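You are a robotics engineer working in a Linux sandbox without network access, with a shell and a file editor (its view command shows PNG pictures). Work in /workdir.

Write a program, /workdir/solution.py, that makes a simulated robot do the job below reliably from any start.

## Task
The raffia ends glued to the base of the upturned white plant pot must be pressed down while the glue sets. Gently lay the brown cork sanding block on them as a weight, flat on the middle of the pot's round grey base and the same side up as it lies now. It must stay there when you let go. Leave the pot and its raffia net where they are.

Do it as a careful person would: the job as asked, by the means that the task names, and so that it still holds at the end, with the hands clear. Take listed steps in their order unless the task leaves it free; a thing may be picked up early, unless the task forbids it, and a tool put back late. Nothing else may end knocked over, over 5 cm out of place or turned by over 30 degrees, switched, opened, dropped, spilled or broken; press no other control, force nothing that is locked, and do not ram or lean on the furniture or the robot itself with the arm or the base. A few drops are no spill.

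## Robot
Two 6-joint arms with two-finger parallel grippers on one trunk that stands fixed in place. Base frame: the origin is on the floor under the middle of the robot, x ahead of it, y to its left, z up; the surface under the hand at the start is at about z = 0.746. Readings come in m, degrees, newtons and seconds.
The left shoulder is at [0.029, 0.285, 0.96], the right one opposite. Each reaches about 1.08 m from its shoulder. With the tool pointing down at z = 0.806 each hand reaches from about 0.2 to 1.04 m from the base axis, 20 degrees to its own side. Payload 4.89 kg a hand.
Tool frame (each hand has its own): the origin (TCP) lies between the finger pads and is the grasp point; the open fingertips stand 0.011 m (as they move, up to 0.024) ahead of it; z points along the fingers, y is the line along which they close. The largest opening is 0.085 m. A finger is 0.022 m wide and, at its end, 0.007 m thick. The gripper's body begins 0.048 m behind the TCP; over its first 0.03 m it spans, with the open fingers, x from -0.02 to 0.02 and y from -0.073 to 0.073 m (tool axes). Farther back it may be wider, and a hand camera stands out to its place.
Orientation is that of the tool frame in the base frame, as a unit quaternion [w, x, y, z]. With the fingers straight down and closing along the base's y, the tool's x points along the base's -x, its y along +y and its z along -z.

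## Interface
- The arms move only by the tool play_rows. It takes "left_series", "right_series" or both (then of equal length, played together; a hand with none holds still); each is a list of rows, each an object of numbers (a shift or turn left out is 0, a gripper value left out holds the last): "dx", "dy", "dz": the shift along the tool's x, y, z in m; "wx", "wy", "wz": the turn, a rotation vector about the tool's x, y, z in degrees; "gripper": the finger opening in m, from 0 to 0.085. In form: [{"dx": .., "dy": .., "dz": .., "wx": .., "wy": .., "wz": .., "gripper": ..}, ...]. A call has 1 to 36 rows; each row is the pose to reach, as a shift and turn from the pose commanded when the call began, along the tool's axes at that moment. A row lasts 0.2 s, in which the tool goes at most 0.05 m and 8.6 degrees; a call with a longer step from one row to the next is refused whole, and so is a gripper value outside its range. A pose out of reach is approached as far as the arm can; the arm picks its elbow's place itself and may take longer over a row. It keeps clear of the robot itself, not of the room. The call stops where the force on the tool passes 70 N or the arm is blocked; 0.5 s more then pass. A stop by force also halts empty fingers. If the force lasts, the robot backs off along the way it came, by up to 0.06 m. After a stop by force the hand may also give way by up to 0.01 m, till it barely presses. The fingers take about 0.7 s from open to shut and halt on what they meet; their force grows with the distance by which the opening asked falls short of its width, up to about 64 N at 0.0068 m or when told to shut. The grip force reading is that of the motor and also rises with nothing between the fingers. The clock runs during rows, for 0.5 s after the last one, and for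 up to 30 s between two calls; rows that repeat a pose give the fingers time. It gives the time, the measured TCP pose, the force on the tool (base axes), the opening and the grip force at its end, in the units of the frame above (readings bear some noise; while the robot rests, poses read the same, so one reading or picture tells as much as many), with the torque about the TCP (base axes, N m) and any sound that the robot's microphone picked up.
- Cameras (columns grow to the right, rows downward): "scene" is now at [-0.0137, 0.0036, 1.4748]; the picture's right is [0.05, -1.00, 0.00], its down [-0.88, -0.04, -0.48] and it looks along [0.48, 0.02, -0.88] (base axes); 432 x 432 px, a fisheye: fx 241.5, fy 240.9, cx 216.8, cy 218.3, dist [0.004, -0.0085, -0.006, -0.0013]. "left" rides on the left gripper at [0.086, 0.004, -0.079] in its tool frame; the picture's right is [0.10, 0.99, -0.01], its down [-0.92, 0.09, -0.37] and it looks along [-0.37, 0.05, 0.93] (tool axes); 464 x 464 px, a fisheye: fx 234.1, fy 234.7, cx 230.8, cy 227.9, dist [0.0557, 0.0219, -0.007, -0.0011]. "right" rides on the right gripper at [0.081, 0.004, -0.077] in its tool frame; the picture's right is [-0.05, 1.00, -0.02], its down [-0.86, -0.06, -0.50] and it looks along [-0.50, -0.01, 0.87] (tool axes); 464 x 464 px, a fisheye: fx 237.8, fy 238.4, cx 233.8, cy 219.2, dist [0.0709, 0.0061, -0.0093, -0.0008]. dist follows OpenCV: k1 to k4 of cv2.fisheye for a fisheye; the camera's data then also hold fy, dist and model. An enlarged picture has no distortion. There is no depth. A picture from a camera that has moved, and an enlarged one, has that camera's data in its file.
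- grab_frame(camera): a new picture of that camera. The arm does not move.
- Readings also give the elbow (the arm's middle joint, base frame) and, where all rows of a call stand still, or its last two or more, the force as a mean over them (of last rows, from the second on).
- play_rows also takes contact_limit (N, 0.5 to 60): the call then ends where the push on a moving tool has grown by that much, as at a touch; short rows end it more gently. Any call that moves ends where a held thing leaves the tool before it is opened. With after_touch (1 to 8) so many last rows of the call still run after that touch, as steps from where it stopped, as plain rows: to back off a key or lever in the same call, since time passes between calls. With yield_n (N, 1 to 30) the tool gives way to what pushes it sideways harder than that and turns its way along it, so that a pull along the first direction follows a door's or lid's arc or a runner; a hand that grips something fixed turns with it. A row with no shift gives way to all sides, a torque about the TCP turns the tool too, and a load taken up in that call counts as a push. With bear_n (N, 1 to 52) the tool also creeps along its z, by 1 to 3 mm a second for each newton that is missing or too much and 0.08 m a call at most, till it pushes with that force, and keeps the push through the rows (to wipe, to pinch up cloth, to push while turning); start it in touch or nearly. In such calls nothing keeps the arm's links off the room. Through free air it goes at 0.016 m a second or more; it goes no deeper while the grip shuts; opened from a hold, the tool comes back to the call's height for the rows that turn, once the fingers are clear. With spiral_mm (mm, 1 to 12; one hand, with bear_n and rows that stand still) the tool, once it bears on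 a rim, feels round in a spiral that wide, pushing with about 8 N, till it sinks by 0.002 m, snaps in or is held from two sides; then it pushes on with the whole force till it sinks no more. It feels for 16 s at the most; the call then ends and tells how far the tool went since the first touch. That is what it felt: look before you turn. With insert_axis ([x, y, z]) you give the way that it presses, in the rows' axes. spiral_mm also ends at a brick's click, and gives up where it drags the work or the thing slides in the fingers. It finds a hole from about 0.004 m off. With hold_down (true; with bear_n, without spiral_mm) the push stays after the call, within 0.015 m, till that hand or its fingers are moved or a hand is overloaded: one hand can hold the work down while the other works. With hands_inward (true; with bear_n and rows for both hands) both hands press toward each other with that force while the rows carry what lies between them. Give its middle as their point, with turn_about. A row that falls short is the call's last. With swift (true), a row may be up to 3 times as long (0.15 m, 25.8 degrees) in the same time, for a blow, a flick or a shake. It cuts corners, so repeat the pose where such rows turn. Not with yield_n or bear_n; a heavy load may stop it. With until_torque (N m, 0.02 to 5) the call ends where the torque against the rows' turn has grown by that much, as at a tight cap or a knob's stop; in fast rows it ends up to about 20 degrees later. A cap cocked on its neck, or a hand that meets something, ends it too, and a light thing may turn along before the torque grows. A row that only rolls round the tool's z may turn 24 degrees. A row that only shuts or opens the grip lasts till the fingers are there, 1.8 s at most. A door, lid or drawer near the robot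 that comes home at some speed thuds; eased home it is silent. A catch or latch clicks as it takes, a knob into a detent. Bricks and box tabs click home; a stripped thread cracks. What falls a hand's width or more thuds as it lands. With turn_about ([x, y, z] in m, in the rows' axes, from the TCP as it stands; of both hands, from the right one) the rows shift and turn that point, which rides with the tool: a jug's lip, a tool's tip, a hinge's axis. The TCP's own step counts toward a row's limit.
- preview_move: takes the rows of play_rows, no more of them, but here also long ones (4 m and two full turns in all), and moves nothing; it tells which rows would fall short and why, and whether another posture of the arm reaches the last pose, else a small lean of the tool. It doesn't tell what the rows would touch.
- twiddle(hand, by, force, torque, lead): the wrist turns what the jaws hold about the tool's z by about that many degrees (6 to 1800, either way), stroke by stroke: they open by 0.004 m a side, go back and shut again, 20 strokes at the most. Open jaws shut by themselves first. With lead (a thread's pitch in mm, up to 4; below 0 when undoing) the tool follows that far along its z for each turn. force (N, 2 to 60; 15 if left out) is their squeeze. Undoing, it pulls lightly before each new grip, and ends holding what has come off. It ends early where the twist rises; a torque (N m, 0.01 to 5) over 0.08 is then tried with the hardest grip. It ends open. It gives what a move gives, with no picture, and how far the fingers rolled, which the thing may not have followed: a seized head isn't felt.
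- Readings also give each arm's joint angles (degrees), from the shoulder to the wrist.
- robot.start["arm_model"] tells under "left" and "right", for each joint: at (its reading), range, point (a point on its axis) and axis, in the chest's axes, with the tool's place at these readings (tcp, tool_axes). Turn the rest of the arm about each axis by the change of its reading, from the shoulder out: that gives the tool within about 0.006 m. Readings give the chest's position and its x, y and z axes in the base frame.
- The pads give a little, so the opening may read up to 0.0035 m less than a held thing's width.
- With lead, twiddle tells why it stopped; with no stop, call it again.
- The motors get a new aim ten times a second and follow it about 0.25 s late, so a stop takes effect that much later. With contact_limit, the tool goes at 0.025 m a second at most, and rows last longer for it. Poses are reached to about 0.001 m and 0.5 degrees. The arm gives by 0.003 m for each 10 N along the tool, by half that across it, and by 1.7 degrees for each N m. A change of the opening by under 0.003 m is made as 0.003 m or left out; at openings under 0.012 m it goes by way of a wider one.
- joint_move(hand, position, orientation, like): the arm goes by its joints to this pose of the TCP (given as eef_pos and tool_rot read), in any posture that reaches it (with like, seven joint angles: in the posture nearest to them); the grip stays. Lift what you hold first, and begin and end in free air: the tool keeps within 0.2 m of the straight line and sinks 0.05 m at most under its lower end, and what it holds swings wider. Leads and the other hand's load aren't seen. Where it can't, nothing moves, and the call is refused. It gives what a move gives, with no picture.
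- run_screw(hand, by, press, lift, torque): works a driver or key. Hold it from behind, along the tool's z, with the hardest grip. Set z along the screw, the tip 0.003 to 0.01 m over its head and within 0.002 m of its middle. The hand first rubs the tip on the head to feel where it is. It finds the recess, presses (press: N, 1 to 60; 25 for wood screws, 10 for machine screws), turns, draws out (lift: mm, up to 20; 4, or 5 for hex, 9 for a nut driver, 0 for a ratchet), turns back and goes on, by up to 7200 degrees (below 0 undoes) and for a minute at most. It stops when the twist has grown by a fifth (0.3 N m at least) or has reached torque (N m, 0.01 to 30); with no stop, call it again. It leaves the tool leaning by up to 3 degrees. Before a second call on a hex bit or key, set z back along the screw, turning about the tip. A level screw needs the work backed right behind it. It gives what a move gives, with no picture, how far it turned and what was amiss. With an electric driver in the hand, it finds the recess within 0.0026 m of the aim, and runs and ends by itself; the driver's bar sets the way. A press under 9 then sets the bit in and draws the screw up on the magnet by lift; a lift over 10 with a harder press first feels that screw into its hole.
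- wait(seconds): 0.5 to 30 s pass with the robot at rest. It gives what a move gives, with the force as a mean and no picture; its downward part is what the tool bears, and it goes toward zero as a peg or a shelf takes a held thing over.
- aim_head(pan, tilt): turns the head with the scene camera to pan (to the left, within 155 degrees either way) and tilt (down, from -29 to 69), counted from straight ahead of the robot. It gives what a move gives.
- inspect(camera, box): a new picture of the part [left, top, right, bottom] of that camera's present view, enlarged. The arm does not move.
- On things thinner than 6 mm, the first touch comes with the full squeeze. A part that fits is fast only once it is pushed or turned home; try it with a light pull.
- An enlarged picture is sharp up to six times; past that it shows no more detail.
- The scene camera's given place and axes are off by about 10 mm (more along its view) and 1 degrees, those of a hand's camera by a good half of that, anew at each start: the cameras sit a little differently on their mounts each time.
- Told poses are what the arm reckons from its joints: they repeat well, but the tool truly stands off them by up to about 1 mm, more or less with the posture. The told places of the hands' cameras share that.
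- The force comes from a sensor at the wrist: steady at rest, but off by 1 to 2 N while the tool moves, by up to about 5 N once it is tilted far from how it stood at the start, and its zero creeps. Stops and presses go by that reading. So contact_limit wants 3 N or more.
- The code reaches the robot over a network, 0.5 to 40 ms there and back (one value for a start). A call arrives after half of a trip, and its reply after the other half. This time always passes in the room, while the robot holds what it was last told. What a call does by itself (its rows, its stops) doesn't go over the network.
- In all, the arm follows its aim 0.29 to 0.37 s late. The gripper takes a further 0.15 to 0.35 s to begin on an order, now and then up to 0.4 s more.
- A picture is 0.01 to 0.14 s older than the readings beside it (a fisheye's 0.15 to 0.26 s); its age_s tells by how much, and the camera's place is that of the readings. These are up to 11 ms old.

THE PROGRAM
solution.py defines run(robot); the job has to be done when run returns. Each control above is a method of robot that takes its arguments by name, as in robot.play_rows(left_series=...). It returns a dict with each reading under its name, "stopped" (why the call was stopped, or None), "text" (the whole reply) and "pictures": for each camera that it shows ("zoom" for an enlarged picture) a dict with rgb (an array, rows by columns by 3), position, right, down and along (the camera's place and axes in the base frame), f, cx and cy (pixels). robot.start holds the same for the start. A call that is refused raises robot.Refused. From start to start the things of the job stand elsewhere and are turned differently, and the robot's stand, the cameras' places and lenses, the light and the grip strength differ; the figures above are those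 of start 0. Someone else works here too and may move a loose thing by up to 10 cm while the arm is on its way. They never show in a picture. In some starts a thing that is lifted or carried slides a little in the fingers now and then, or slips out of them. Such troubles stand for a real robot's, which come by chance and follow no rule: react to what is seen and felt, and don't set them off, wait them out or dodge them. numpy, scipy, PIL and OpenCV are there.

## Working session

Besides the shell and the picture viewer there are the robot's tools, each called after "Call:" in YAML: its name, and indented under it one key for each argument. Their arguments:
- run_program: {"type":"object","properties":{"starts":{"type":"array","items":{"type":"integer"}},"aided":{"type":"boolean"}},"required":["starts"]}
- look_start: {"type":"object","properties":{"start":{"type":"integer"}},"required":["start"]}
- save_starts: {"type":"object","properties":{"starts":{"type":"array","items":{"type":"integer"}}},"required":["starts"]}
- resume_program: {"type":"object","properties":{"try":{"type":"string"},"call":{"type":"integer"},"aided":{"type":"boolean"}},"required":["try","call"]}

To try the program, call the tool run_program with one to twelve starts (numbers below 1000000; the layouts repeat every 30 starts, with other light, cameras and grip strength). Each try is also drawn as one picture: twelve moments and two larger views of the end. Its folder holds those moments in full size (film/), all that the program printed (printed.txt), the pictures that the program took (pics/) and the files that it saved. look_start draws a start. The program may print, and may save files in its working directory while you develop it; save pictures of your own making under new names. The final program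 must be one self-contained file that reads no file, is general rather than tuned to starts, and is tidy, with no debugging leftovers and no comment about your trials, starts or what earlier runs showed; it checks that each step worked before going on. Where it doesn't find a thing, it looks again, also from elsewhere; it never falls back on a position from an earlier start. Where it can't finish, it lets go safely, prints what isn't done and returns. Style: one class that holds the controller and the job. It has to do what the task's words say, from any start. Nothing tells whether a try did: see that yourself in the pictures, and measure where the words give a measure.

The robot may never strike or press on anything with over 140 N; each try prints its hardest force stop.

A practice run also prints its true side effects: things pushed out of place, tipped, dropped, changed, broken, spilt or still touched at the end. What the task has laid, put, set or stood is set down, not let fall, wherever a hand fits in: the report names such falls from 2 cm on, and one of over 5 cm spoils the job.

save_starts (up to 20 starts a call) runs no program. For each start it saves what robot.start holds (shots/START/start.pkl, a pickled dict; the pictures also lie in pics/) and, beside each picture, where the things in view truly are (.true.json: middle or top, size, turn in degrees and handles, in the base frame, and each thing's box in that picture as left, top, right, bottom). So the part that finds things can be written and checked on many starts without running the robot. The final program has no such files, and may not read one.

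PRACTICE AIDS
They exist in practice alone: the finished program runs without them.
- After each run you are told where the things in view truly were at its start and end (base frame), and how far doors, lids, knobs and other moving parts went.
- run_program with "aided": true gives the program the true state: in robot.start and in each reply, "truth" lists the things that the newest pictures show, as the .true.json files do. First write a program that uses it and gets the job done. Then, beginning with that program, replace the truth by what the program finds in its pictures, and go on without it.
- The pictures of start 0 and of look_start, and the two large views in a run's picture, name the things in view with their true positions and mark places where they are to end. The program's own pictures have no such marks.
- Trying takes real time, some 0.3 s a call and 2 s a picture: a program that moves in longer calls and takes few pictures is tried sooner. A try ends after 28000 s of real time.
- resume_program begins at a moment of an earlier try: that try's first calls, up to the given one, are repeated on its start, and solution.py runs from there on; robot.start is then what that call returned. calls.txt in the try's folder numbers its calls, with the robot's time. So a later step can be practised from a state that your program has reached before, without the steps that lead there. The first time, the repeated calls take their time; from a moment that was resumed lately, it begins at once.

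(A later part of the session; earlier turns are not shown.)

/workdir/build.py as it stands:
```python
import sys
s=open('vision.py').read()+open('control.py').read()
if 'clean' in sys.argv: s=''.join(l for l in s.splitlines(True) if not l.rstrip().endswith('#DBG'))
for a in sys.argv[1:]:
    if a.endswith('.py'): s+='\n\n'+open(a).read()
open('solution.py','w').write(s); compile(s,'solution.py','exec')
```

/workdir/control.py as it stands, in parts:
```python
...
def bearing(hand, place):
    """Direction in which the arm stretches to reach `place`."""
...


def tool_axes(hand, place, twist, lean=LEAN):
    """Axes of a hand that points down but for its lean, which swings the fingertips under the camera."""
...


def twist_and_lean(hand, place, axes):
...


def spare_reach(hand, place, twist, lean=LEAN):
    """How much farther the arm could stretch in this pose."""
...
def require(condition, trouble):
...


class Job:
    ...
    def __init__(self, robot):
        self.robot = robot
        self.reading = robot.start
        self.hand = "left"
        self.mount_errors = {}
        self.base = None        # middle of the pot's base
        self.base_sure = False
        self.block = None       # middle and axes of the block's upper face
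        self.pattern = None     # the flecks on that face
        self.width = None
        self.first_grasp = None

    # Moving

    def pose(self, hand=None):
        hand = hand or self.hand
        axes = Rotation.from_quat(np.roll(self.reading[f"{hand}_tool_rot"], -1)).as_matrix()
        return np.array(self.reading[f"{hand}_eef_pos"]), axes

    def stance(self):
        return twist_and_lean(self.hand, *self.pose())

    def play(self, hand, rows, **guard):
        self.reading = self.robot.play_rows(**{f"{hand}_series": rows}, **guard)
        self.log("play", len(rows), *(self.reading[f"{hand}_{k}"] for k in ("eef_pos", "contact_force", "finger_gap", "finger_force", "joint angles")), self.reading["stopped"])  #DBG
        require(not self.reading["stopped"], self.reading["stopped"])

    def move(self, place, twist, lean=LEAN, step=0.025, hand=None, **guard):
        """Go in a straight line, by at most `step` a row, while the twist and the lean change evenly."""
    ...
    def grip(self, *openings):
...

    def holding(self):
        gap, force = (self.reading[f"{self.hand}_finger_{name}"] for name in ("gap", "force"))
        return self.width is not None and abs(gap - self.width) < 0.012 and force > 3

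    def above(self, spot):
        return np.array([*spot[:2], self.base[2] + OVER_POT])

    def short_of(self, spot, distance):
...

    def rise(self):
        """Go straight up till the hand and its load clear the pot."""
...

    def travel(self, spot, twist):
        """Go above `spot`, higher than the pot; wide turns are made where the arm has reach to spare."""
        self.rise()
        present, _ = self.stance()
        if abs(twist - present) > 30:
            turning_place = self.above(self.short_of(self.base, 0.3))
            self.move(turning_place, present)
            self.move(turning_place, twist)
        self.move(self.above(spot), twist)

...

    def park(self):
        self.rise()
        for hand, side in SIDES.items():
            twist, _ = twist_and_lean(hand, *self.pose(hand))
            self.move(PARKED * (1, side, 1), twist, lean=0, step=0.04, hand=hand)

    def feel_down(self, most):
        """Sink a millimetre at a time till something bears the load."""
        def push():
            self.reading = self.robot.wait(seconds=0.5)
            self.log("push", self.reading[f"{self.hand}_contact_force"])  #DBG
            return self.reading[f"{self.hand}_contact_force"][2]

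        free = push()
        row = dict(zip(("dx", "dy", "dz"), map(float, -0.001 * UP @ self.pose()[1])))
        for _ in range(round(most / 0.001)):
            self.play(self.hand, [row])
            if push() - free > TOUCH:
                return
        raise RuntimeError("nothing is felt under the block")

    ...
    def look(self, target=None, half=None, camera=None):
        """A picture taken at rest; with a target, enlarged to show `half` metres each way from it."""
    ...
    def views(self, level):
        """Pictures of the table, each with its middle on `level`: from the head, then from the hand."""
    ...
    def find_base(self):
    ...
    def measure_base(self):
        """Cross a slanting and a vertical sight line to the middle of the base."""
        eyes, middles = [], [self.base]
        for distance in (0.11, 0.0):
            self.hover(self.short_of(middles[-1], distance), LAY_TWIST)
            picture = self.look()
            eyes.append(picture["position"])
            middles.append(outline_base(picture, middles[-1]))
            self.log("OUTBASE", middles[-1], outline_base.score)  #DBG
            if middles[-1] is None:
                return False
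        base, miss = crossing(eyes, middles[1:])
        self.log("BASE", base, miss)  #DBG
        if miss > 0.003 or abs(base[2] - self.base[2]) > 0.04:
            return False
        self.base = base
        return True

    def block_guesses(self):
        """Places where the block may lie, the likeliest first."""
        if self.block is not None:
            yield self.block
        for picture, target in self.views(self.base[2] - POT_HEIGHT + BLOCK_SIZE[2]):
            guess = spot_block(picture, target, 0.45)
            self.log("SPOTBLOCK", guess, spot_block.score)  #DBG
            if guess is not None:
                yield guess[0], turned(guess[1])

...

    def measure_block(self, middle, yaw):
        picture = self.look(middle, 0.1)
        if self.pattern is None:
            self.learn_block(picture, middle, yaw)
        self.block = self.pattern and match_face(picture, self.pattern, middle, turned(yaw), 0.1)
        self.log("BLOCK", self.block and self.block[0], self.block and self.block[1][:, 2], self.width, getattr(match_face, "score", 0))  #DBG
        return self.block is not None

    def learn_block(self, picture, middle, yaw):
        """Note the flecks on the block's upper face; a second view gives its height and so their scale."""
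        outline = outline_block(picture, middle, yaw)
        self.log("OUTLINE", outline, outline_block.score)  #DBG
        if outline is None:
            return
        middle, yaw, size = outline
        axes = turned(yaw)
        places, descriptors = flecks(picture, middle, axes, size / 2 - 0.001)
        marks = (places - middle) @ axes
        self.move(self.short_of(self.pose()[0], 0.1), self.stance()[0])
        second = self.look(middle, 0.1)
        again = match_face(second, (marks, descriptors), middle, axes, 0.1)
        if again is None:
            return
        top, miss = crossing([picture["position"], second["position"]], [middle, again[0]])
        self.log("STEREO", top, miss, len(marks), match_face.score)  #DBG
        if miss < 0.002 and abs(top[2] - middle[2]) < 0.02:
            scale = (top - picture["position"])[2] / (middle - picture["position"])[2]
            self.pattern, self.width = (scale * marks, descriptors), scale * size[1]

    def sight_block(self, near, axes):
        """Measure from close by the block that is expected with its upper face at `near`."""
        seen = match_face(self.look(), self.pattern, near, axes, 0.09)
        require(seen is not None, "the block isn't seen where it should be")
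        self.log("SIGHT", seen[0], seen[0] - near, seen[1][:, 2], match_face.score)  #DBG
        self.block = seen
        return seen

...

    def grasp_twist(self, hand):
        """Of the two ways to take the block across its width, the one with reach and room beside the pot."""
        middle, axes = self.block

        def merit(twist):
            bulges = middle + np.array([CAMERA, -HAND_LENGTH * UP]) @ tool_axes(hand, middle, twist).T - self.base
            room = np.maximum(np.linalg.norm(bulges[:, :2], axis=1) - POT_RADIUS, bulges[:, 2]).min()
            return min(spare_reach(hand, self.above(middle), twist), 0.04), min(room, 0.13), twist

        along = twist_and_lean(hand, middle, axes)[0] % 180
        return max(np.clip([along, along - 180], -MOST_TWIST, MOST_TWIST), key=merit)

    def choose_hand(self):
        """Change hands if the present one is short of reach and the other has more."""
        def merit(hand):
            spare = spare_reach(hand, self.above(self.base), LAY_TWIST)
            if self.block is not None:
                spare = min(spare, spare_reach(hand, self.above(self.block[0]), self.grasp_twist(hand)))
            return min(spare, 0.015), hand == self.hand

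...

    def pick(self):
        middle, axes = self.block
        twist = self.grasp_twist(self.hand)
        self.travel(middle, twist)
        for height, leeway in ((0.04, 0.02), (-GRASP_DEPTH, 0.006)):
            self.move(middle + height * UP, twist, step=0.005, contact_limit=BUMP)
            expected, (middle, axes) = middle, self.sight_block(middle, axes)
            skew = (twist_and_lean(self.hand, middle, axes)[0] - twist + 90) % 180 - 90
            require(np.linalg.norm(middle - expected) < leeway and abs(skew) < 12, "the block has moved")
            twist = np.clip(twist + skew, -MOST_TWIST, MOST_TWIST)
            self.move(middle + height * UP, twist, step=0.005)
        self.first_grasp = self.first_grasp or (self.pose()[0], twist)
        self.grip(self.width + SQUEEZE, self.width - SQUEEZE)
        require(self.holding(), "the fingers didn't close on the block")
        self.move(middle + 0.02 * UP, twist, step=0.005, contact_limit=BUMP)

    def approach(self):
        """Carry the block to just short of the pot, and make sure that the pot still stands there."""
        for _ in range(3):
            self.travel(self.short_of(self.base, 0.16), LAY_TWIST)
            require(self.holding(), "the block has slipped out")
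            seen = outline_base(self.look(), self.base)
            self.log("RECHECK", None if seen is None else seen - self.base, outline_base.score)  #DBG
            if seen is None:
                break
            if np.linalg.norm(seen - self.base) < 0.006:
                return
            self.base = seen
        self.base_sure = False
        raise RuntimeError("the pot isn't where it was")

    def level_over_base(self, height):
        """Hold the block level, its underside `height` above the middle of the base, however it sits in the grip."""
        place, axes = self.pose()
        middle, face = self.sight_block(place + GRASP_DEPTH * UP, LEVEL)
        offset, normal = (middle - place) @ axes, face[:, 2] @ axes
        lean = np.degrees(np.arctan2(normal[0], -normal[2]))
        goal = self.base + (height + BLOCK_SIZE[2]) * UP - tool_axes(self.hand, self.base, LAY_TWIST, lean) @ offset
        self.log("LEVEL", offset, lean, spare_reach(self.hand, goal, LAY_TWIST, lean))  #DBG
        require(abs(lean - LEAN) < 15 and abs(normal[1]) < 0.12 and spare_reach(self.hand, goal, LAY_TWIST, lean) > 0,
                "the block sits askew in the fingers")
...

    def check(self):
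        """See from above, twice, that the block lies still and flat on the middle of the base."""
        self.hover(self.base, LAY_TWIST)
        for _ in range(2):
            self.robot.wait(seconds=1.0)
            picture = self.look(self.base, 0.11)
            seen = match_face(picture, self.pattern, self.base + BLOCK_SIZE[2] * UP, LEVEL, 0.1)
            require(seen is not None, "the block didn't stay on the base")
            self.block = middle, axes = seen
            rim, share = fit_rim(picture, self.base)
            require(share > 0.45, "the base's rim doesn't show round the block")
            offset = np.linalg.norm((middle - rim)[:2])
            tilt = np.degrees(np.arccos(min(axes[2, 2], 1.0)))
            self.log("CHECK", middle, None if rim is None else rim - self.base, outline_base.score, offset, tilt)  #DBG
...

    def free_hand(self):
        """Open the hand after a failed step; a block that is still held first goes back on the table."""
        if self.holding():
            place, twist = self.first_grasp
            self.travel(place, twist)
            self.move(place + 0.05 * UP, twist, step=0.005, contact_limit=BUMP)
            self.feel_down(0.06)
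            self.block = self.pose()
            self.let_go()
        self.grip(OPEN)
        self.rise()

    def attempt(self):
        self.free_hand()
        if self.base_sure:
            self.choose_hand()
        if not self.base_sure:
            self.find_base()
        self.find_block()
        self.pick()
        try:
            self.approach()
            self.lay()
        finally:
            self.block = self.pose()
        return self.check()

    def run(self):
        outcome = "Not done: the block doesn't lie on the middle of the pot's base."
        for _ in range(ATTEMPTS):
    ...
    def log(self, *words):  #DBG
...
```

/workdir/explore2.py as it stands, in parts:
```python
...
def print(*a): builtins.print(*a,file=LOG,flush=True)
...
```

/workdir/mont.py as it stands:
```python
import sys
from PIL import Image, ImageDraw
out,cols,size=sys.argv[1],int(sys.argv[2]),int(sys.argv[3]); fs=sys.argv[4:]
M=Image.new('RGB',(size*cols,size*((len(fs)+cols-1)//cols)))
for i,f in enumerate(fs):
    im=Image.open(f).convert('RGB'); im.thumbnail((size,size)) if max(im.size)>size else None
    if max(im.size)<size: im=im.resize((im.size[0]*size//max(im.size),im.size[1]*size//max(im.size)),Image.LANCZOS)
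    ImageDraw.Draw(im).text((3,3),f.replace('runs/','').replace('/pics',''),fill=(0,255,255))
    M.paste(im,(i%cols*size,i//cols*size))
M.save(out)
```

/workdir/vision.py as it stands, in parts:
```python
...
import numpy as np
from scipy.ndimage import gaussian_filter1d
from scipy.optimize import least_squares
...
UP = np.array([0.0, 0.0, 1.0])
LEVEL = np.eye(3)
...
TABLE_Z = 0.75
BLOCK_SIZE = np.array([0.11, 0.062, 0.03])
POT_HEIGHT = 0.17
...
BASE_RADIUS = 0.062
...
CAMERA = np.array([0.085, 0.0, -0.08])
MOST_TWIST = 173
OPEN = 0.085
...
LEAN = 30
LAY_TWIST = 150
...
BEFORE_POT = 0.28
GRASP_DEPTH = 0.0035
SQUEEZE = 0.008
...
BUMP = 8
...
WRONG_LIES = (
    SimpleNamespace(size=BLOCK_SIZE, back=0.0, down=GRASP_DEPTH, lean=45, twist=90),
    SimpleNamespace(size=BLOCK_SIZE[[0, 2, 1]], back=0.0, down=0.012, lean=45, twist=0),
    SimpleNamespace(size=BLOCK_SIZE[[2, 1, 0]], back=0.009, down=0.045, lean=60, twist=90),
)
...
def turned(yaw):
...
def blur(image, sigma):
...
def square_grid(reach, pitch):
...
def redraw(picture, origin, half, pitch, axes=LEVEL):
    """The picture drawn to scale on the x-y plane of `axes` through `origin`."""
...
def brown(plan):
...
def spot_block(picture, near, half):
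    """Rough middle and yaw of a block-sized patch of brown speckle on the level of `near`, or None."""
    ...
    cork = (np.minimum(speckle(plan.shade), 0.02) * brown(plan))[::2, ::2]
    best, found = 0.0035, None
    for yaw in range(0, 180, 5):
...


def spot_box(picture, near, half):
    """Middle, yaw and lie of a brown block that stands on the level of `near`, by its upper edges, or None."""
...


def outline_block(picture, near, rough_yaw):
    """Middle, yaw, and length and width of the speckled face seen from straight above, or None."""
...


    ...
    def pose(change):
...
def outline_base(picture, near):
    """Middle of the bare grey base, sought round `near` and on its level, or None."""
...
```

View /workdir/m.png

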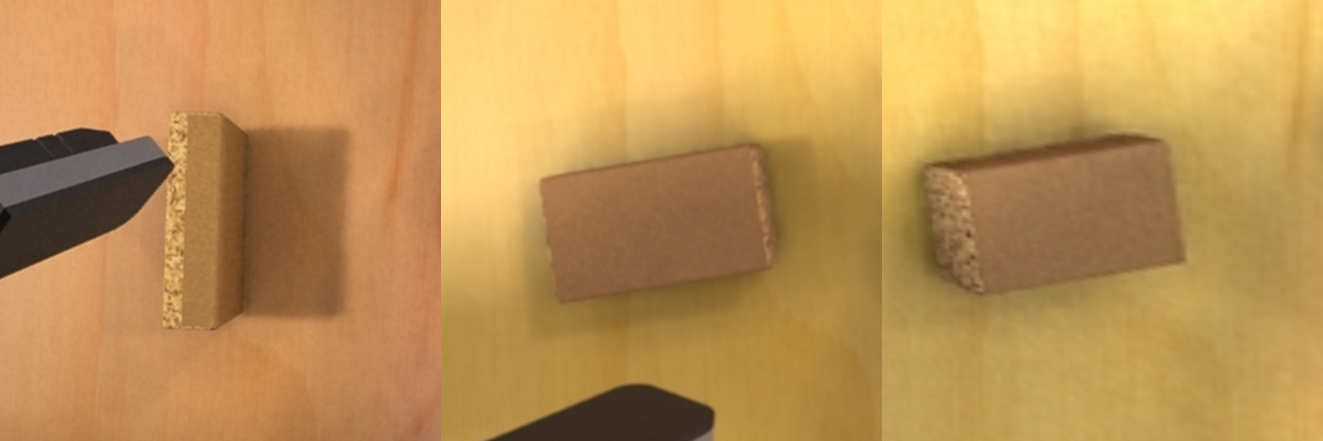

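```bash
cd /workdir && python - <<'EOF'
def rep(a,b):
    global s
    assert s.count(a)==1,(s.count(a),a); s=s.replace(a,b)
def cut(a,b,new):
    global s
    i=s.index(a); j=s.index(b,i); s=s[:i]+new+s[j:]
s=open('vision.py').read()
rep("best, found = 0.0035, None","best, found = 0.007, None")
cut("def spot_box(","def outline_block(",'''def straight_edges(plan):
    """How clearly an edge runs across the plan's x, and across its y; changes of colour count more than of light."""
    tone = blur(np.log(plan.rgb + 10), 0.7)
    across_x, across_y = np.linalg.norm(np.gradient(tone - 0.6 * tone.mean(axis=2, keepdims=True), axis=(1, 0)), axis=3)
    return np.tanh(np.array([across_x - 1.5 * across_y, across_y - 1.5 * across_x]).clip(0) / 0.015)


def spot_box(pictures, near, half):
    """Foot, yaw and lie of a brown block on the level of `near`, by its silhouette in all the pictures, or None."""
    grid = square_grid(half, 0.002)
    best, found = 0.0, None
    for yaw in range(0, 180, 3):
        axes = turned(yaw)
        feet = [straight_edges(redraw(picture, near, half, 0.002, axes)) for picture in pictures]
        for lie in WRONG_LIES:
            cells = np.round(lie.size / 2 / 0.002).astype(int)
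            sides, likely = [], np.linalg.norm(grid, axis=-1) < half - 0.05
            for picture, foot in zip(pictures, feet):
                plan = redraw(picture, near + lie.size[2] * UP, half, 0.002, axes)
                top, eye = straight_edges(plan), (picture["position"] - near) @ axes
                likely &= blur(brown(plan), 4) > 0.8
                for k, sign in ((0, -1), (0, 1), (1, -1), (1, 1)):
                    edge = np.where(sign * (eye[k] - grid[..., k]) > 0, foot[k], top[k])
                    line = uniform_filter1d(maximum_filter1d(edge, 3, axis=1 - k), 2 * cells[1 - k] - 1, axis=k)
                    sides.append(np.roll(line, -sign * cells[k], axis=1 - k))
            _, peak, _, cell = cv2.minMaxLoc(blur(np.min(sides, axis=0) + np.mean(sides, axis=0), 0.7) / 2 * likely)
            if peak > best:
                best, found = peak, (plan.place(cell) - lie.size[2] * UP, float(yaw), lie)
    spot_box.score = best  #DBG
    return found


''')
rep("import gaussian_filter1d","import gaussian_filter1d, maximum_filter1d, uniform_filter1d")
open('vision.py','w').write(s)

s=open('control.py').read()
cut("        self.base = None ","    # Moving",'''        self.base = None        # middle of the pot's base
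        self.base_sure = False
        self.table = TABLE_Z
        self.block = None       # middle and axes of the block's upper face, as last known
        self.pattern = None     # the flecks on that face
        self.width = None
        self.landing = None     # twist, lean and height of the tool at which what it holds rests on the table

''')
cut("    def holding(","    def above(",'''    def holding(self):
        return self.reading[f"{self.hand}_finger_force"] > 4

''')
cut("    def travel(","    def park(",'''    def travel(self, spot, twist, lean=LEAN):
        """Go above `spot`, higher than the pot; a wide turn is made in front of the pot if reach is short."""
        self.rise()
        present, _ = self.stance()
        way = np.linspace([*self.pose()[0], present], [*self.above(spot), twist], 12)
        if abs(twist - present) > 30 and min(spare_reach(self.hand, point[:3], point[3]) for point in way) < 0.02:
            turning_place = self.above(self.short_of(self.base, BEFORE_POT))
            self.move(turning_place, present)
            self.move(turning_place, twist)
        self.move(self.above(spot), twist, lean)

    def hover(self, spot, twist):
        """Bring the hand's camera straight above `spot`, or as near as the arm reaches."""
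        place = self.above(spot - tool_axes(self.hand, spot, twist) @ CAMERA)
        lacking = max(0.005 - spare_reach(self.hand, place, twist), 0)
        self.travel(self.short_of(place, 1.1 * lacking), twist)

''')
cut("    def feel_down(","        def push",'''    def feel_down(self, most, step=0.001):
        """Sink step by step till something bears the load."""
''')
rep("-0.001 * UP @","-step * UP @"); rep("round(most / 0.001)","round(most / step)")
rep("        self.base = base\n","        self.base = base\n        if self.pattern is None:\n            self.table = base[2] - POT_HEIGHT\n")
rep("scale * size[1]\n","scale * size[1]\n            self.table = top[2] - BLOCK_SIZE[2]\n")
cut("    def block_guesses(","    def measure_block(",'''    def block_guesses(self, spot, level):
        """Where the block was last, then wherever `spot` finds it on `level` in other views, then the pot."""
        if self.block is not None:
            yield self.block
        for picture, target in self.views(level):
            guess = spot(picture, target, 0.4)
            self.log("SPOTBLOCK", guess and guess[:2], getattr(spot_box, "score", 0), spot_block.score)  #DBG
            if guess is not None:
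                yield guess[0], turned(guess[1])
        yield self.base, tool_axes(self.hand, self.base, LAY_TWIST)

    def find_block(self):
        """Get the camera above the block, following it if it is moved, and measure it if it lies face up."""
        last_known = self.block
        for middle, axes in self.block_guesses(spot_block, self.table + BLOCK_SIZE[2]):
            on_pot = np.linalg.norm((middle - self.base)[:2]) < BASE_RADIUS
            middle = np.array([*middle[:2], (self.base[2] if on_pot else self.table) + BLOCK_SIZE[2]])
            for _ in range(4):
                self.hover(middle, self.grasp_twist(self.hand, middle, axes))
                seen = spot_block(self.look(middle, 0.2), middle, 0.22)
                self.log("HOVER", seen, spot_block.score)  #DBG
                if seen is None:
                    break
                if np.linalg.norm(seen[0] - middle) < 0.02 and self.measure_block(*seen):
                    return True
                middle, axes = seen[0], turned(seen[1])
        self.block = last_known
        return False

    def find_fallen_block(self):
        """Foot, yaw and lie of a block that has fallen over; two views tell it from its shadow."""
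        for middle, _ in self.block_guesses(lambda picture, *area: spot_box([picture], *area), self.table):
            foot = np.array([*middle[:2], self.table])
            for _ in range(3):
                pictures = []
                for distance in (0.1, 0.0):
                    self.hover(self.short_of(foot, distance), LAY_TWIST)
                    pictures.append(self.look())
                seen = spot_box(pictures, foot, 0.22)
                self.log("BOX", seen and (*seen[:2], seen[2].size[2]), spot_box.score)  #DBG
                if seen is None:
                    break
                if np.linalg.norm(seen[0] - foot) < 0.03:
                    return seen
                foot = seen[0]
        raise RuntimeError("the block isn't found")

''')
rep('''    def grasp_twist(self, hand):''','''    def grasp_twist(self, hand, middle, axes):''')
rep('''        middle, axes = self.block

        def merit(twist)''','''        def merit(twist)''')
rep("min(room, 0.13)","min(room, 0.085)")
rep("self.grasp_twist(hand))","self.grasp_twist(hand, *self.block))")
cut("    def pick(","    def check(",'''    def pick(self):
        middle, axes = self.block
        twist = self.grasp_twist(self.hand, middle, axes)
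        self.travel(middle, twist)
        for height, leeway in ((0.04, 0.02), (-GRASP_DEPTH, 0.006)):
            self.move(middle + height * UP, twist, step=0.005, contact_limit=BUMP)
            expected, (middle, axes) = middle, self.sight_block(middle)
            skew = (twist_and_lean(self.hand, middle, axes)[0] - twist + 90) % 180 - 90
            require(np.linalg.norm(middle - expected) < leeway and abs(skew) < 12, "the block has moved")
            twist = np.clip(twist + skew, -MOST_TWIST, MOST_TWIST)
            self.move(middle + height * UP, twist, step=0.005)
        self.take(self.width, landing=(LAY_TWIST, LEAN, BLOCK_SIZE[2]))

    def take(self, width, landing):
        self.landing = landing
        self.grip(width + SQUEEZE, width - SQUEEZE)
        require(self.holding(), "the fingers didn't close on the block")
        self.move(self.pose()[0] + 0.02 * UP, *self.stance(), step=0.005, contact_limit=BUMP)

    def tumble(self, foot, yaw, lie):
        """Give a fallen block a quarter turn and set it down in front of the pot."""
        twist = self.grasp_twist(self.hand, foot + lie.size[2] * UP, turned(yaw))
        place = foot + tool_axes(self.hand, foot, twist, 0) @ (-lie.back, 0, lie.down - lie.size[2])
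        self.travel(place, twist, lie.lean)
        self.move(place, twist, lie.lean, step=0.005, contact_limit=BUMP)
        self.take(lie.size[1], landing=(lie.twist, lie.lean - 90, lie.size[0] / 2 + lie.back))
        self.free_hand()

    def approach(self):
        """Carry the block to just short of the pot, and make sure that the pot still stands there."""
        for distance in (BEFORE_POT, 0.16, 0.16):
            self.travel(self.short_of(self.base, distance), LAY_TWIST)
            seen = outline_base(self.look(), self.base)
            self.log("RECHECK", None if seen is None else seen - self.base, outline_base.score)  #DBG
            require(self.holding(), "the block has slipped out")
            if seen is not None:
                if np.linalg.norm(seen - self.base) < 0.007:
                    return
                self.base = seen
        self.base_sure = False
        raise RuntimeError("the pot isn't where it was")

    def sight_hold(self):
        """The middle of the block's upper face in the tool frame, and the lean that makes the block level."""
        place, axes = self.pose()
        middle, face = self.sight_block(place)
        require(self.holding(), "the block has slipped out")
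        normal = face[:, 2] @ axes
        self.log("LEVEL", (middle - place) @ axes, np.degrees(np.arctan2(normal[0], -normal[2])))  #DBG
        return (middle - place) @ axes, np.degrees(np.arctan2(normal[0], -normal[2]))

    def over_base(self, height, offset, level_lean):
        """The pose that holds the block `height` above the middle of the base, as level as the reach allows."""
        for lean in np.linspace(np.clip(level_lean, 0, 50), LEAN, 10):
            axes = tool_axes(self.hand, self.base, LAY_TWIST, lean)
            place = self.base + (height + BLOCK_SIZE[2]) * UP - axes @ offset
            if spare_reach(self.hand, place, LAY_TWIST, lean) > 0.003:
                break
        return place, LAY_TWIST, lean

    def lay(self):
        offset, lean = self.sight_hold()
        sag = -(self.pose()[1] @ offset)[2]
        require(sag < 0.008 and abs(lean - LEAN) < 12, "the block has slid in the fingers")
        self.move(*self.over_base(0.05, offset, lean))
        for height in (0.03, 0.012):
            self.move(*self.over_base(height, *self.sight_hold()), step=0.003, contact_limit=BUMP)
        self.feel_down(0.03)
        miss = self.sight_block(self.pose()[0])[0] - self.base - BLOCK_SIZE[2] * UP
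        require(np.linalg.norm(miss[:2]) < 0.015 and miss[2] < 0.018, "the block didn't come down on the base")
        self.let_go()

    def let_go(self):
        self.grip(min(self.reading[f"{self.hand}_finger_gap"] + 0.003, OPEN), OPEN)
        self.move(self.pose()[0] + 0.03 * UP, *self.stance(), step=0.005)

''')
cut("    def free_hand(","    def run(self)",'''    def free_hand(self):
        """Open the hand and raise it; a block that it holds is first set on the table in front of the pot."""
        if self.holding():
            twist, lean, height = self.landing
            spot = self.short_of(self.base, BEFORE_POT)
            self.travel(spot, twist)
            self.move(self.above(spot), twist, lean)
            self.move((*spot[:2], self.table + height + 0.04), twist, lean, step=0.005, contact_limit=BUMP)
            self.feel_down(0.06, step=0.002)
            self.let_go()
        self.grip(OPEN)
        self.rise()

    def attempt(self):
        self.free_hand()
        if self.base_sure:
            self.choose_hand()
        if not self.base_sure:
            self.find_base()
        if not self.find_block():
            require(self.pattern is not None, "the block isn't found")
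            self.tumble(*self.find_fallen_block())
            raise RuntimeError("the block had fallen over")
        self.pick()
        self.approach()
        self.lay()
        return self.check()

''')
rep('''    def sight_block(self, near, axes):''','''    def sight_block(self, near):''')
rep("near, axes, 0.09)","near, LEVEL, 0.09)")
rep('''        self.reading = self.robot.play_rows(**{f"{hand}_series": rows}, **guard)
''','''        carrying = self.holding()
        self.reading = self.robot.play_rows(**{f"{hand}_series": rows}, **guard)
        if carrying:
            self.block = self.pose()
''')
open('control.py','w').write(s)
EOF
cat > h2.py <<'EOF'
import pickle
class Test(Job):
    def shoot(self,tag):
        foot=np.array([*self.block[0][:2],self.table]); P=[]
        for d in(.1,0):
            self.hover(self.short_of(foot,d),LAY_TWIST); P+=[self.look(),self.look(foot,.2)]
        T=[t for t in self.robot.grab_frame(camera=self.hand)['truth'] if t['name']=='sanding block'][0]
        P.append(next(self.views(self.table))[0])
        print(tag,{k:T[k] for k in('centre','yaw','tilt')}); pickle.dump((tag,T,foot,P),open('box.pkl','ab'))
        foot[:2]=T['centre'][:2]; return foot,bearing(self.hand,foot)+180+self.landing[0]
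def run(robot):
    j=Test(robot); j.find_base(); j.find_block(); m,a=j.block; A,B,C=WRONG_LIES
    try:
        j.tumble(m-.03*UP,np.degrees(np.arctan2(a[1,0],a[0,0])),A); f,y=j.shoot('C')
        j.tumble(f,y,C); f,y=j.shoot('A')
        j.tumble(f,y,SimpleNamespace(**dict(vars(A),twist=0))); f,y=j.shoot('C')
        j.tumble(f,y+90,SimpleNamespace(size=BLOCK_SIZE[[1,2,0]],back=.015,down=.045,lean=60,twist=90)); f,y=j.shoot('B')
        j.tumble(f,y,B); f,y=j.shoot('C')
    except RuntimeError as e: print(e)
EOF
python build.py h2.py
```

```text
(no output)
```

Call:
run_program:
  starts: [31,40,15,43]
  aided: true

```text
start 31: the program ran to its end; ended at 88 s after 49 calls; force stops 0; side effects: sanding block tipped; sanding block on the floor; picture: runs/013_start31/film.png
truly, at the start (base frame, m): sanding block middle [0.718, -0.102, 0.761], turned -78.0 degrees; white plant pot base top [0.95, 0.077, 0.917], turned -93.0 degrees
truly, at the end (base frame, m): 
stopped in row 17 (left hand): the held thing left the tool; the commanded pose is now the measured one

start 40: the program crashed; ended at 152 s after 110 calls; force stops 0; side effects: sanding block tipped; picture: runs/013_start40/film.png
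truly, at the start (base frame, m): sanding block middle [0.469, -0.147, 0.756], turned 127.0 degrees; white plant pot base top [0.862, 0.095, 0.912], turned -89.0 degrees; raffia tail middle [0.766, 0.178, 0.832]; raffia tail middle [0.78, 0.137, 0.847]; raffia tail middle [0.808, 0.168, 0.861]; raffia tail middle [0.784, 0.099, 0.858]; wooden pressing stick middle [0.664, -0.314, 0.746], turned 110.0 degrees; raffia tail middle [0.786, 0.101, 0.856]; raffia tail middle [0.793, 0.187, 0.841]; raffia tail middle [0.8, 0.083, 0.863]
truly, at the end (base frame, m): 
Traceback (most recent call last):
  File "solution.py", line 819, in run
    j.tumble(m-.03*UP,np.degrees(np.arctan2(a[1,0],a[0,0])),A); f,y=j.shoot('C')
                                                                    ~~~~~~~^^^^^
  File "solution.py", line 812, in shoot
    T=[t for t in self.robot.grab_frame(camera=self.hand)['truth'] if t['name']=='sanding block'][0]
      ~~~~~~~~~~~~~~~~~~~~~~~~~~~~~~~~~~~~~~~~~~~~~~~~~~~~~~~~~~~~~~~~~~~~~~~~~~~~~~~~~~~~~~~~~~~^^^
IndexError: list index out of range

start 15: the program crashed; ended at 146 s after 110 calls; force stops 0; side effects: sanding block tipped; picture: runs/013_start15/film.png
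truly, at the start (base frame, m): sanding block middle [0.481, 0.039, 0.765], turned 68.0 degrees; white plant pot base top [0.877, 0.033, 0.921], turned -96.0 degrees; raffia tail middle [0.812, -0.03, 0.855]; raffia tail middle [0.792, 0.127, 0.841]
truly, at the end (base frame, m): 
Traceback (most recent call last):
  File "solution.py", line 819, in run
    j.tumble(m-.03*UP,np.degrees(np.arctan2(a[1,0],a[0,0])),A); f,y=j.shoot('C')
                                                                    ~~~~~~~^^^^^
  File "solution.py", line 812, in shoot
    T=[t for t in self.robot.grab_frame(camera=self.hand)['truth'] if t['name']=='sanding block'][0]
      ~~~~~~~~~~~~~~~~~~~~~~~~~~~~~~~~~~~~~~~~~~~~~~~~~~~~~~~~~~~~~~~~~~~~~~~~~~~~~~~~~~~~~~~~~~~^^^
IndexError: list index out of range

start 43: the program crashed; ended at 157 s after 110 calls; force stops 0; side effects: sanding block tipped; picture: runs/013_start43/film.png
truly, at the start (base frame, m): sanding block middle [0.441, -0.132, 0.77], turned -8.0 degrees; white plant pot base top [0.885, -0.009, 0.926], turned -96.0 degrees; wooden pressing stick middle [0.683, -0.403, 0.761], turned 89.0 degrees; raffia tail middle [0.82, -0.072, 0.86]; raffia tail middle [0.843, -0.107, 0.846]; raffia tail middle [0.841, -0.067, 0.87]; raffia tail middle [0.822, -0.013, 0.877]
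truly, at the end (base frame, m): 
Traceback (most recent call last):
  File "solution.py", line 819, in run
    j.tumble(m-.03*UP,np.degrees(np.arctan2(a[1,0],a[0,0])),A); f,y=j.shoot('C')
                                                                    ~~~~~~~^^^^^
  File "solution.py", line 812, in shoot
    T=[t for t in self.robot.grab_frame(camera=self.hand)['truth'] if t['name']=='sanding block'][0]
      ~~~~~~~~~~~~~~~~~~~~~~~~~~~~~~~~~~~~~~~~~~~~~~~~~~~~~~~~~~~~~~~~~~~~~~~~~~~~~~~~~~~~~~~~~~~^^^
IndexError: list index out of range
```

```bash
cd /workdir && wc -l vision.py control.py; tail -5 runs/013_start31/out.txt | cut -c1-140; tail -8 runs/013_start15/out.txt | cut -c1-120; python mont.py m.png 4 330 $(ls runs/013_start31/film/* | tail -4) $(ls runs/013_start15/pics/*.png | tail -3) $(ls runs/013_start15/film/* | tail -5 | head -1)
```

```text
  316 vision.py
  487 control.py
  803 total
72.8 play 5 [0.7181, -0.1027, 0.7893] [-0.5, -1.4, -1.0] 0.0619 80.2 [18.8, 55.2, 0.0, 81.6, 163.0, 52.2, 128.9] None
76.5 play 15 [0.7166, -0.1024, 1.0026] [-0.2, -1.5, -0.6] 0.0619 80.2 [19.0, 37.7, 0.0, 77.6, 142.4, 52.6, 129.5] None
81.1 play 20 [0.6786, 0.1396, 1.0017] [-0.6, -0.7, -0.8] 0.0619 80.1 [2.5, 25.3, 0.0, 82.9, 101.9, 60.4, 77.5] None
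84.4 play 13 [0.6772, 0.1392, 1.002] [0.5, -0.8, -1.0] 0.0619 79.6 [27.2, 35.2, 0.0, 71.3, 93.1, 133.4, 109.4] None
88.3 play 17 [0.6776, 0.1403, 0.9169] [0.3, -0.2, -0.6] 0.0536 0.0 [27.0, 39.8, 0.0, 76.4, 102.0, 133.1, 109.9] stopped in row 17 (left hand
126.0 push [-1.4, 2.4, 2.4]
127.5 play 2 [0.6109, 0.1126, 0.8053] [-1.2, 2.5, 1.3] 0.0853 0.1 [31.9, 43.2, 0.0, 89.9, 118.8, 132.8, 110.9] None
129.5 play 7 [0.6111, 0.1128, 0.8351] [-1.4, 1.8, 0.5] 0.0853 0.1 [31.9, 40.5, 0.0, 89.4, 115.6, 132.8, 110.8] None
130.3 play 1 [0.6111, 0.1128, 0.8349] [-1.5, 1.8, 0.4] 0.0853 0.0 [31.9, 40.5, 0.0, 89.4, 115.6, 132.8, 110.9] None
133.3 play 12 [0.6105, 0.1127, 1.0093] [-1.6, 2.8, 1.1] 0.0853 0.1 [31.9, 28.9, 0.0, 79.9, 94.5, 132.7, 110.8] None
136.9 play 14 [0.5514, 0.139, 1.0091] [0.0, 1.0, 0.9] 0.0853 0.1 [18.8, 13.7, 0.0, 93.6, 102.8, 96.1, 123.5] None
140.3 play 14 [0.4922, 0.1661, 1.0091] [1.6, 1.1, 1.3] 0.0853 0.1 [5.7, -8.9, 0.0, 130.1, 145.4, 71.8, 144.4] None
144.0 play 5 [0.5877, 0.138, 1.0082] [1.3, 1.0, 0.8] 0.0853 0.1 [7.8, 5.6, 0.0, 116.1, 146.1, 72.2, 146.5] None
```

View /workdir/m.png

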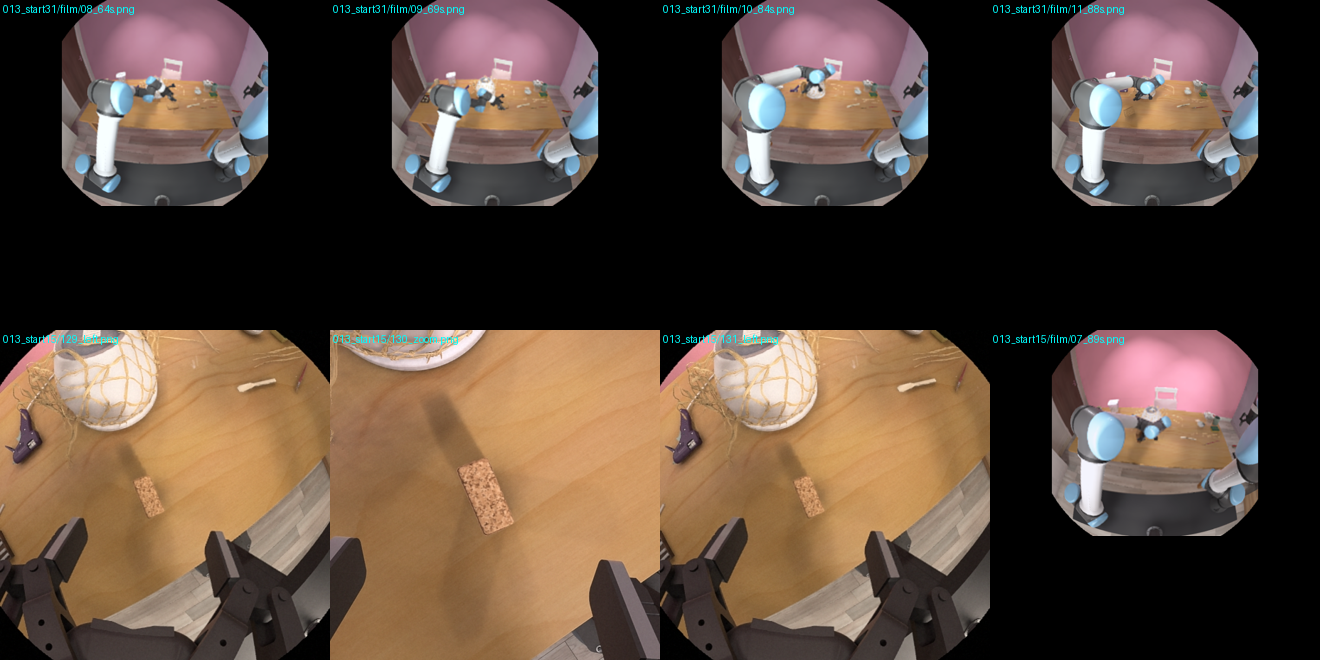

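```bash
cd /workdir && python - <<'EOF'
def rep(a,b):
    global s
    assert s.count(a)==1,(s.count(a),a); s=s.replace(a,b)
s=open('control.py').read()
rep('''            spot = self.short_of(self.base, BEFORE_POT)
            self.travel(spot, twist)
            self.move(self.above(spot), twist, lean)
            self.move((*spot[:2], self.table + height + 0.04), twist, lean, step=0.005, contact_limit=BUMP)
            self.feel_down(0.06, step=0.002)
''','''            spot = np.array([*self.short_of(self.base, BEFORE_POT)[:2], self.table])
            self.travel(spot, twist)
            self.move(spot + 0.1 * UP, twist, step=0.015)
            self.move(spot + 0.09 * UP, twist, lean)
            self.move(spot + (height + 0.025) * UP, twist, lean, step=0.003, contact_limit=BUMP)
            self.feel_down(0.045, step=0.002)
''')
open('control.py','w').write(s)
s=open('h2.py').read()
rep("""if t['name']=='sanding block'][0]
""","""if t['name']=='sanding block']
""")
rep("print(tag,{k:T[k] for k in('centre','yaw','tilt')}); pickle.dump((tag,T,foot,P)","print(tag,foot.round(3),T and [T[0][k] for k in('centre','yaw','tilt')]); pickle.dump((tag,bearing(self.hand,foot)+180+self.landing[0],foot,P)")
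rep("foot[:2]=T['centre'][:2]; return","return")
rep("def shoot(self,tag):\n        foot=np.array([*self.block[0][:2],self.table]); P=[]","def tumble(self,f,y,lie):\n        self.lie=lie; super().tumble(f,y,lie)\n    def shoot(self,tag):\n        foot=np.array([*self.block[0][:2],self.table]); P=[]; foot-=tool_axes(self.hand,foot,self.landing[0],0)[:,0]*(self.lie.size[2]/2-self.lie.down)")
open('h2.py','w').write(s)
EOF
python build.py h2.py
```

```text
(no output)
```

Call:
run_program:
  starts: [31,10,15,43]
  aided: true

```text
start 31: the program ran to its end; ended at 154 s after 98 calls; force stops 0; side effects: the hand isn't clear of sanding block; picture: runs/014_start31/film.png
truly, at the start (base frame, m): sanding block middle [0.718, -0.102, 0.761], turned -78.0 degrees; white plant pot base top [0.95, 0.077, 0.917], turned -93.0 degrees
truly, at the end (base frame, m): 
C [0.68  0.151 0.744] []
the fingers didn't close on the block

start 10: the program ran to its end; ended at 176 s after 109 calls; force stops 0; side effects: sanding block tipped; picture: runs/014_start10/film.png
truly, at the start (base frame, m): 
truly, at the end (base frame, m): 
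C [0.592 0.169 0.738] [[0.591, 0.166, 0.796], -103.0, 90]
stopped in row 5 (left hand): the held thing left the tool; the commanded pose is now the measured one

start 15: the program ran to its end; ended at 482 s after 336 calls; force stops 0; side effects: sanding block tipped; picture: runs/014_start15/film.png
truly, at the start (base frame, m): sanding block middle [0.481, 0.039, 0.765], turned 68.0 degrees; white plant pot base top [0.877, 0.033, 0.921], turned -96.0 degrees; raffia tail middle [0.812, -0.03, 0.855]; raffia tail middle [0.792, 0.127, 0.841]
truly, at the end (base frame, m): sanding block middle [0.627, 0.109, 0.805], turned 172.0 degrees; white plant pot base top [0.877, 0.033, 0.921], turned -96.0 degrees; art brush middle [0.612, -0.538, 0.755], turned 104.0 degrees
C [0.613 0.125 0.749] []
A [0.613 0.122 0.749] []
C [0.621 0.11  0.749] []
B [0.613 0.123 0.749] []
C [0.628 0.108 0.749] []

start 43: the program ran to its end; ended at 500 s after 330 calls; force stops 0; side effects: sanding block tipped; picture: runs/014_start43/film.png
truly, at the start (base frame, m): sanding block middle [0.441, -0.132, 0.77], turned -8.0 degrees; white plant pot base top [0.885, -0.009, 0.926], turned -96.0 degrees; wooden pressing stick middle [0.683, -0.403, 0.761], turned 89.0 degrees; raffia tail middle [0.82, -0.072, 0.86]; raffia tail middle [0.843, -0.107, 0.846]; raffia tail middle [0.841, -0.067, 0.87]; raffia tail middle [0.822, -0.013, 0.877]
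truly, at the end (base frame, m): sanding block middle [0.638, 0.077, 0.81], turned 66.0 degrees; white plant pot base top [0.885, -0.009, 0.926], turned -96.0 degrees; art brush middle [0.607, -0.614, 0.76], turned 96.0 degrees
C [0.625 0.093 0.753] []
A [0.624 0.092 0.753] []
C [0.632 0.078 0.753] []
B [0.624 0.092 0.753] []
C [0.639 0.076 0.753] []
```

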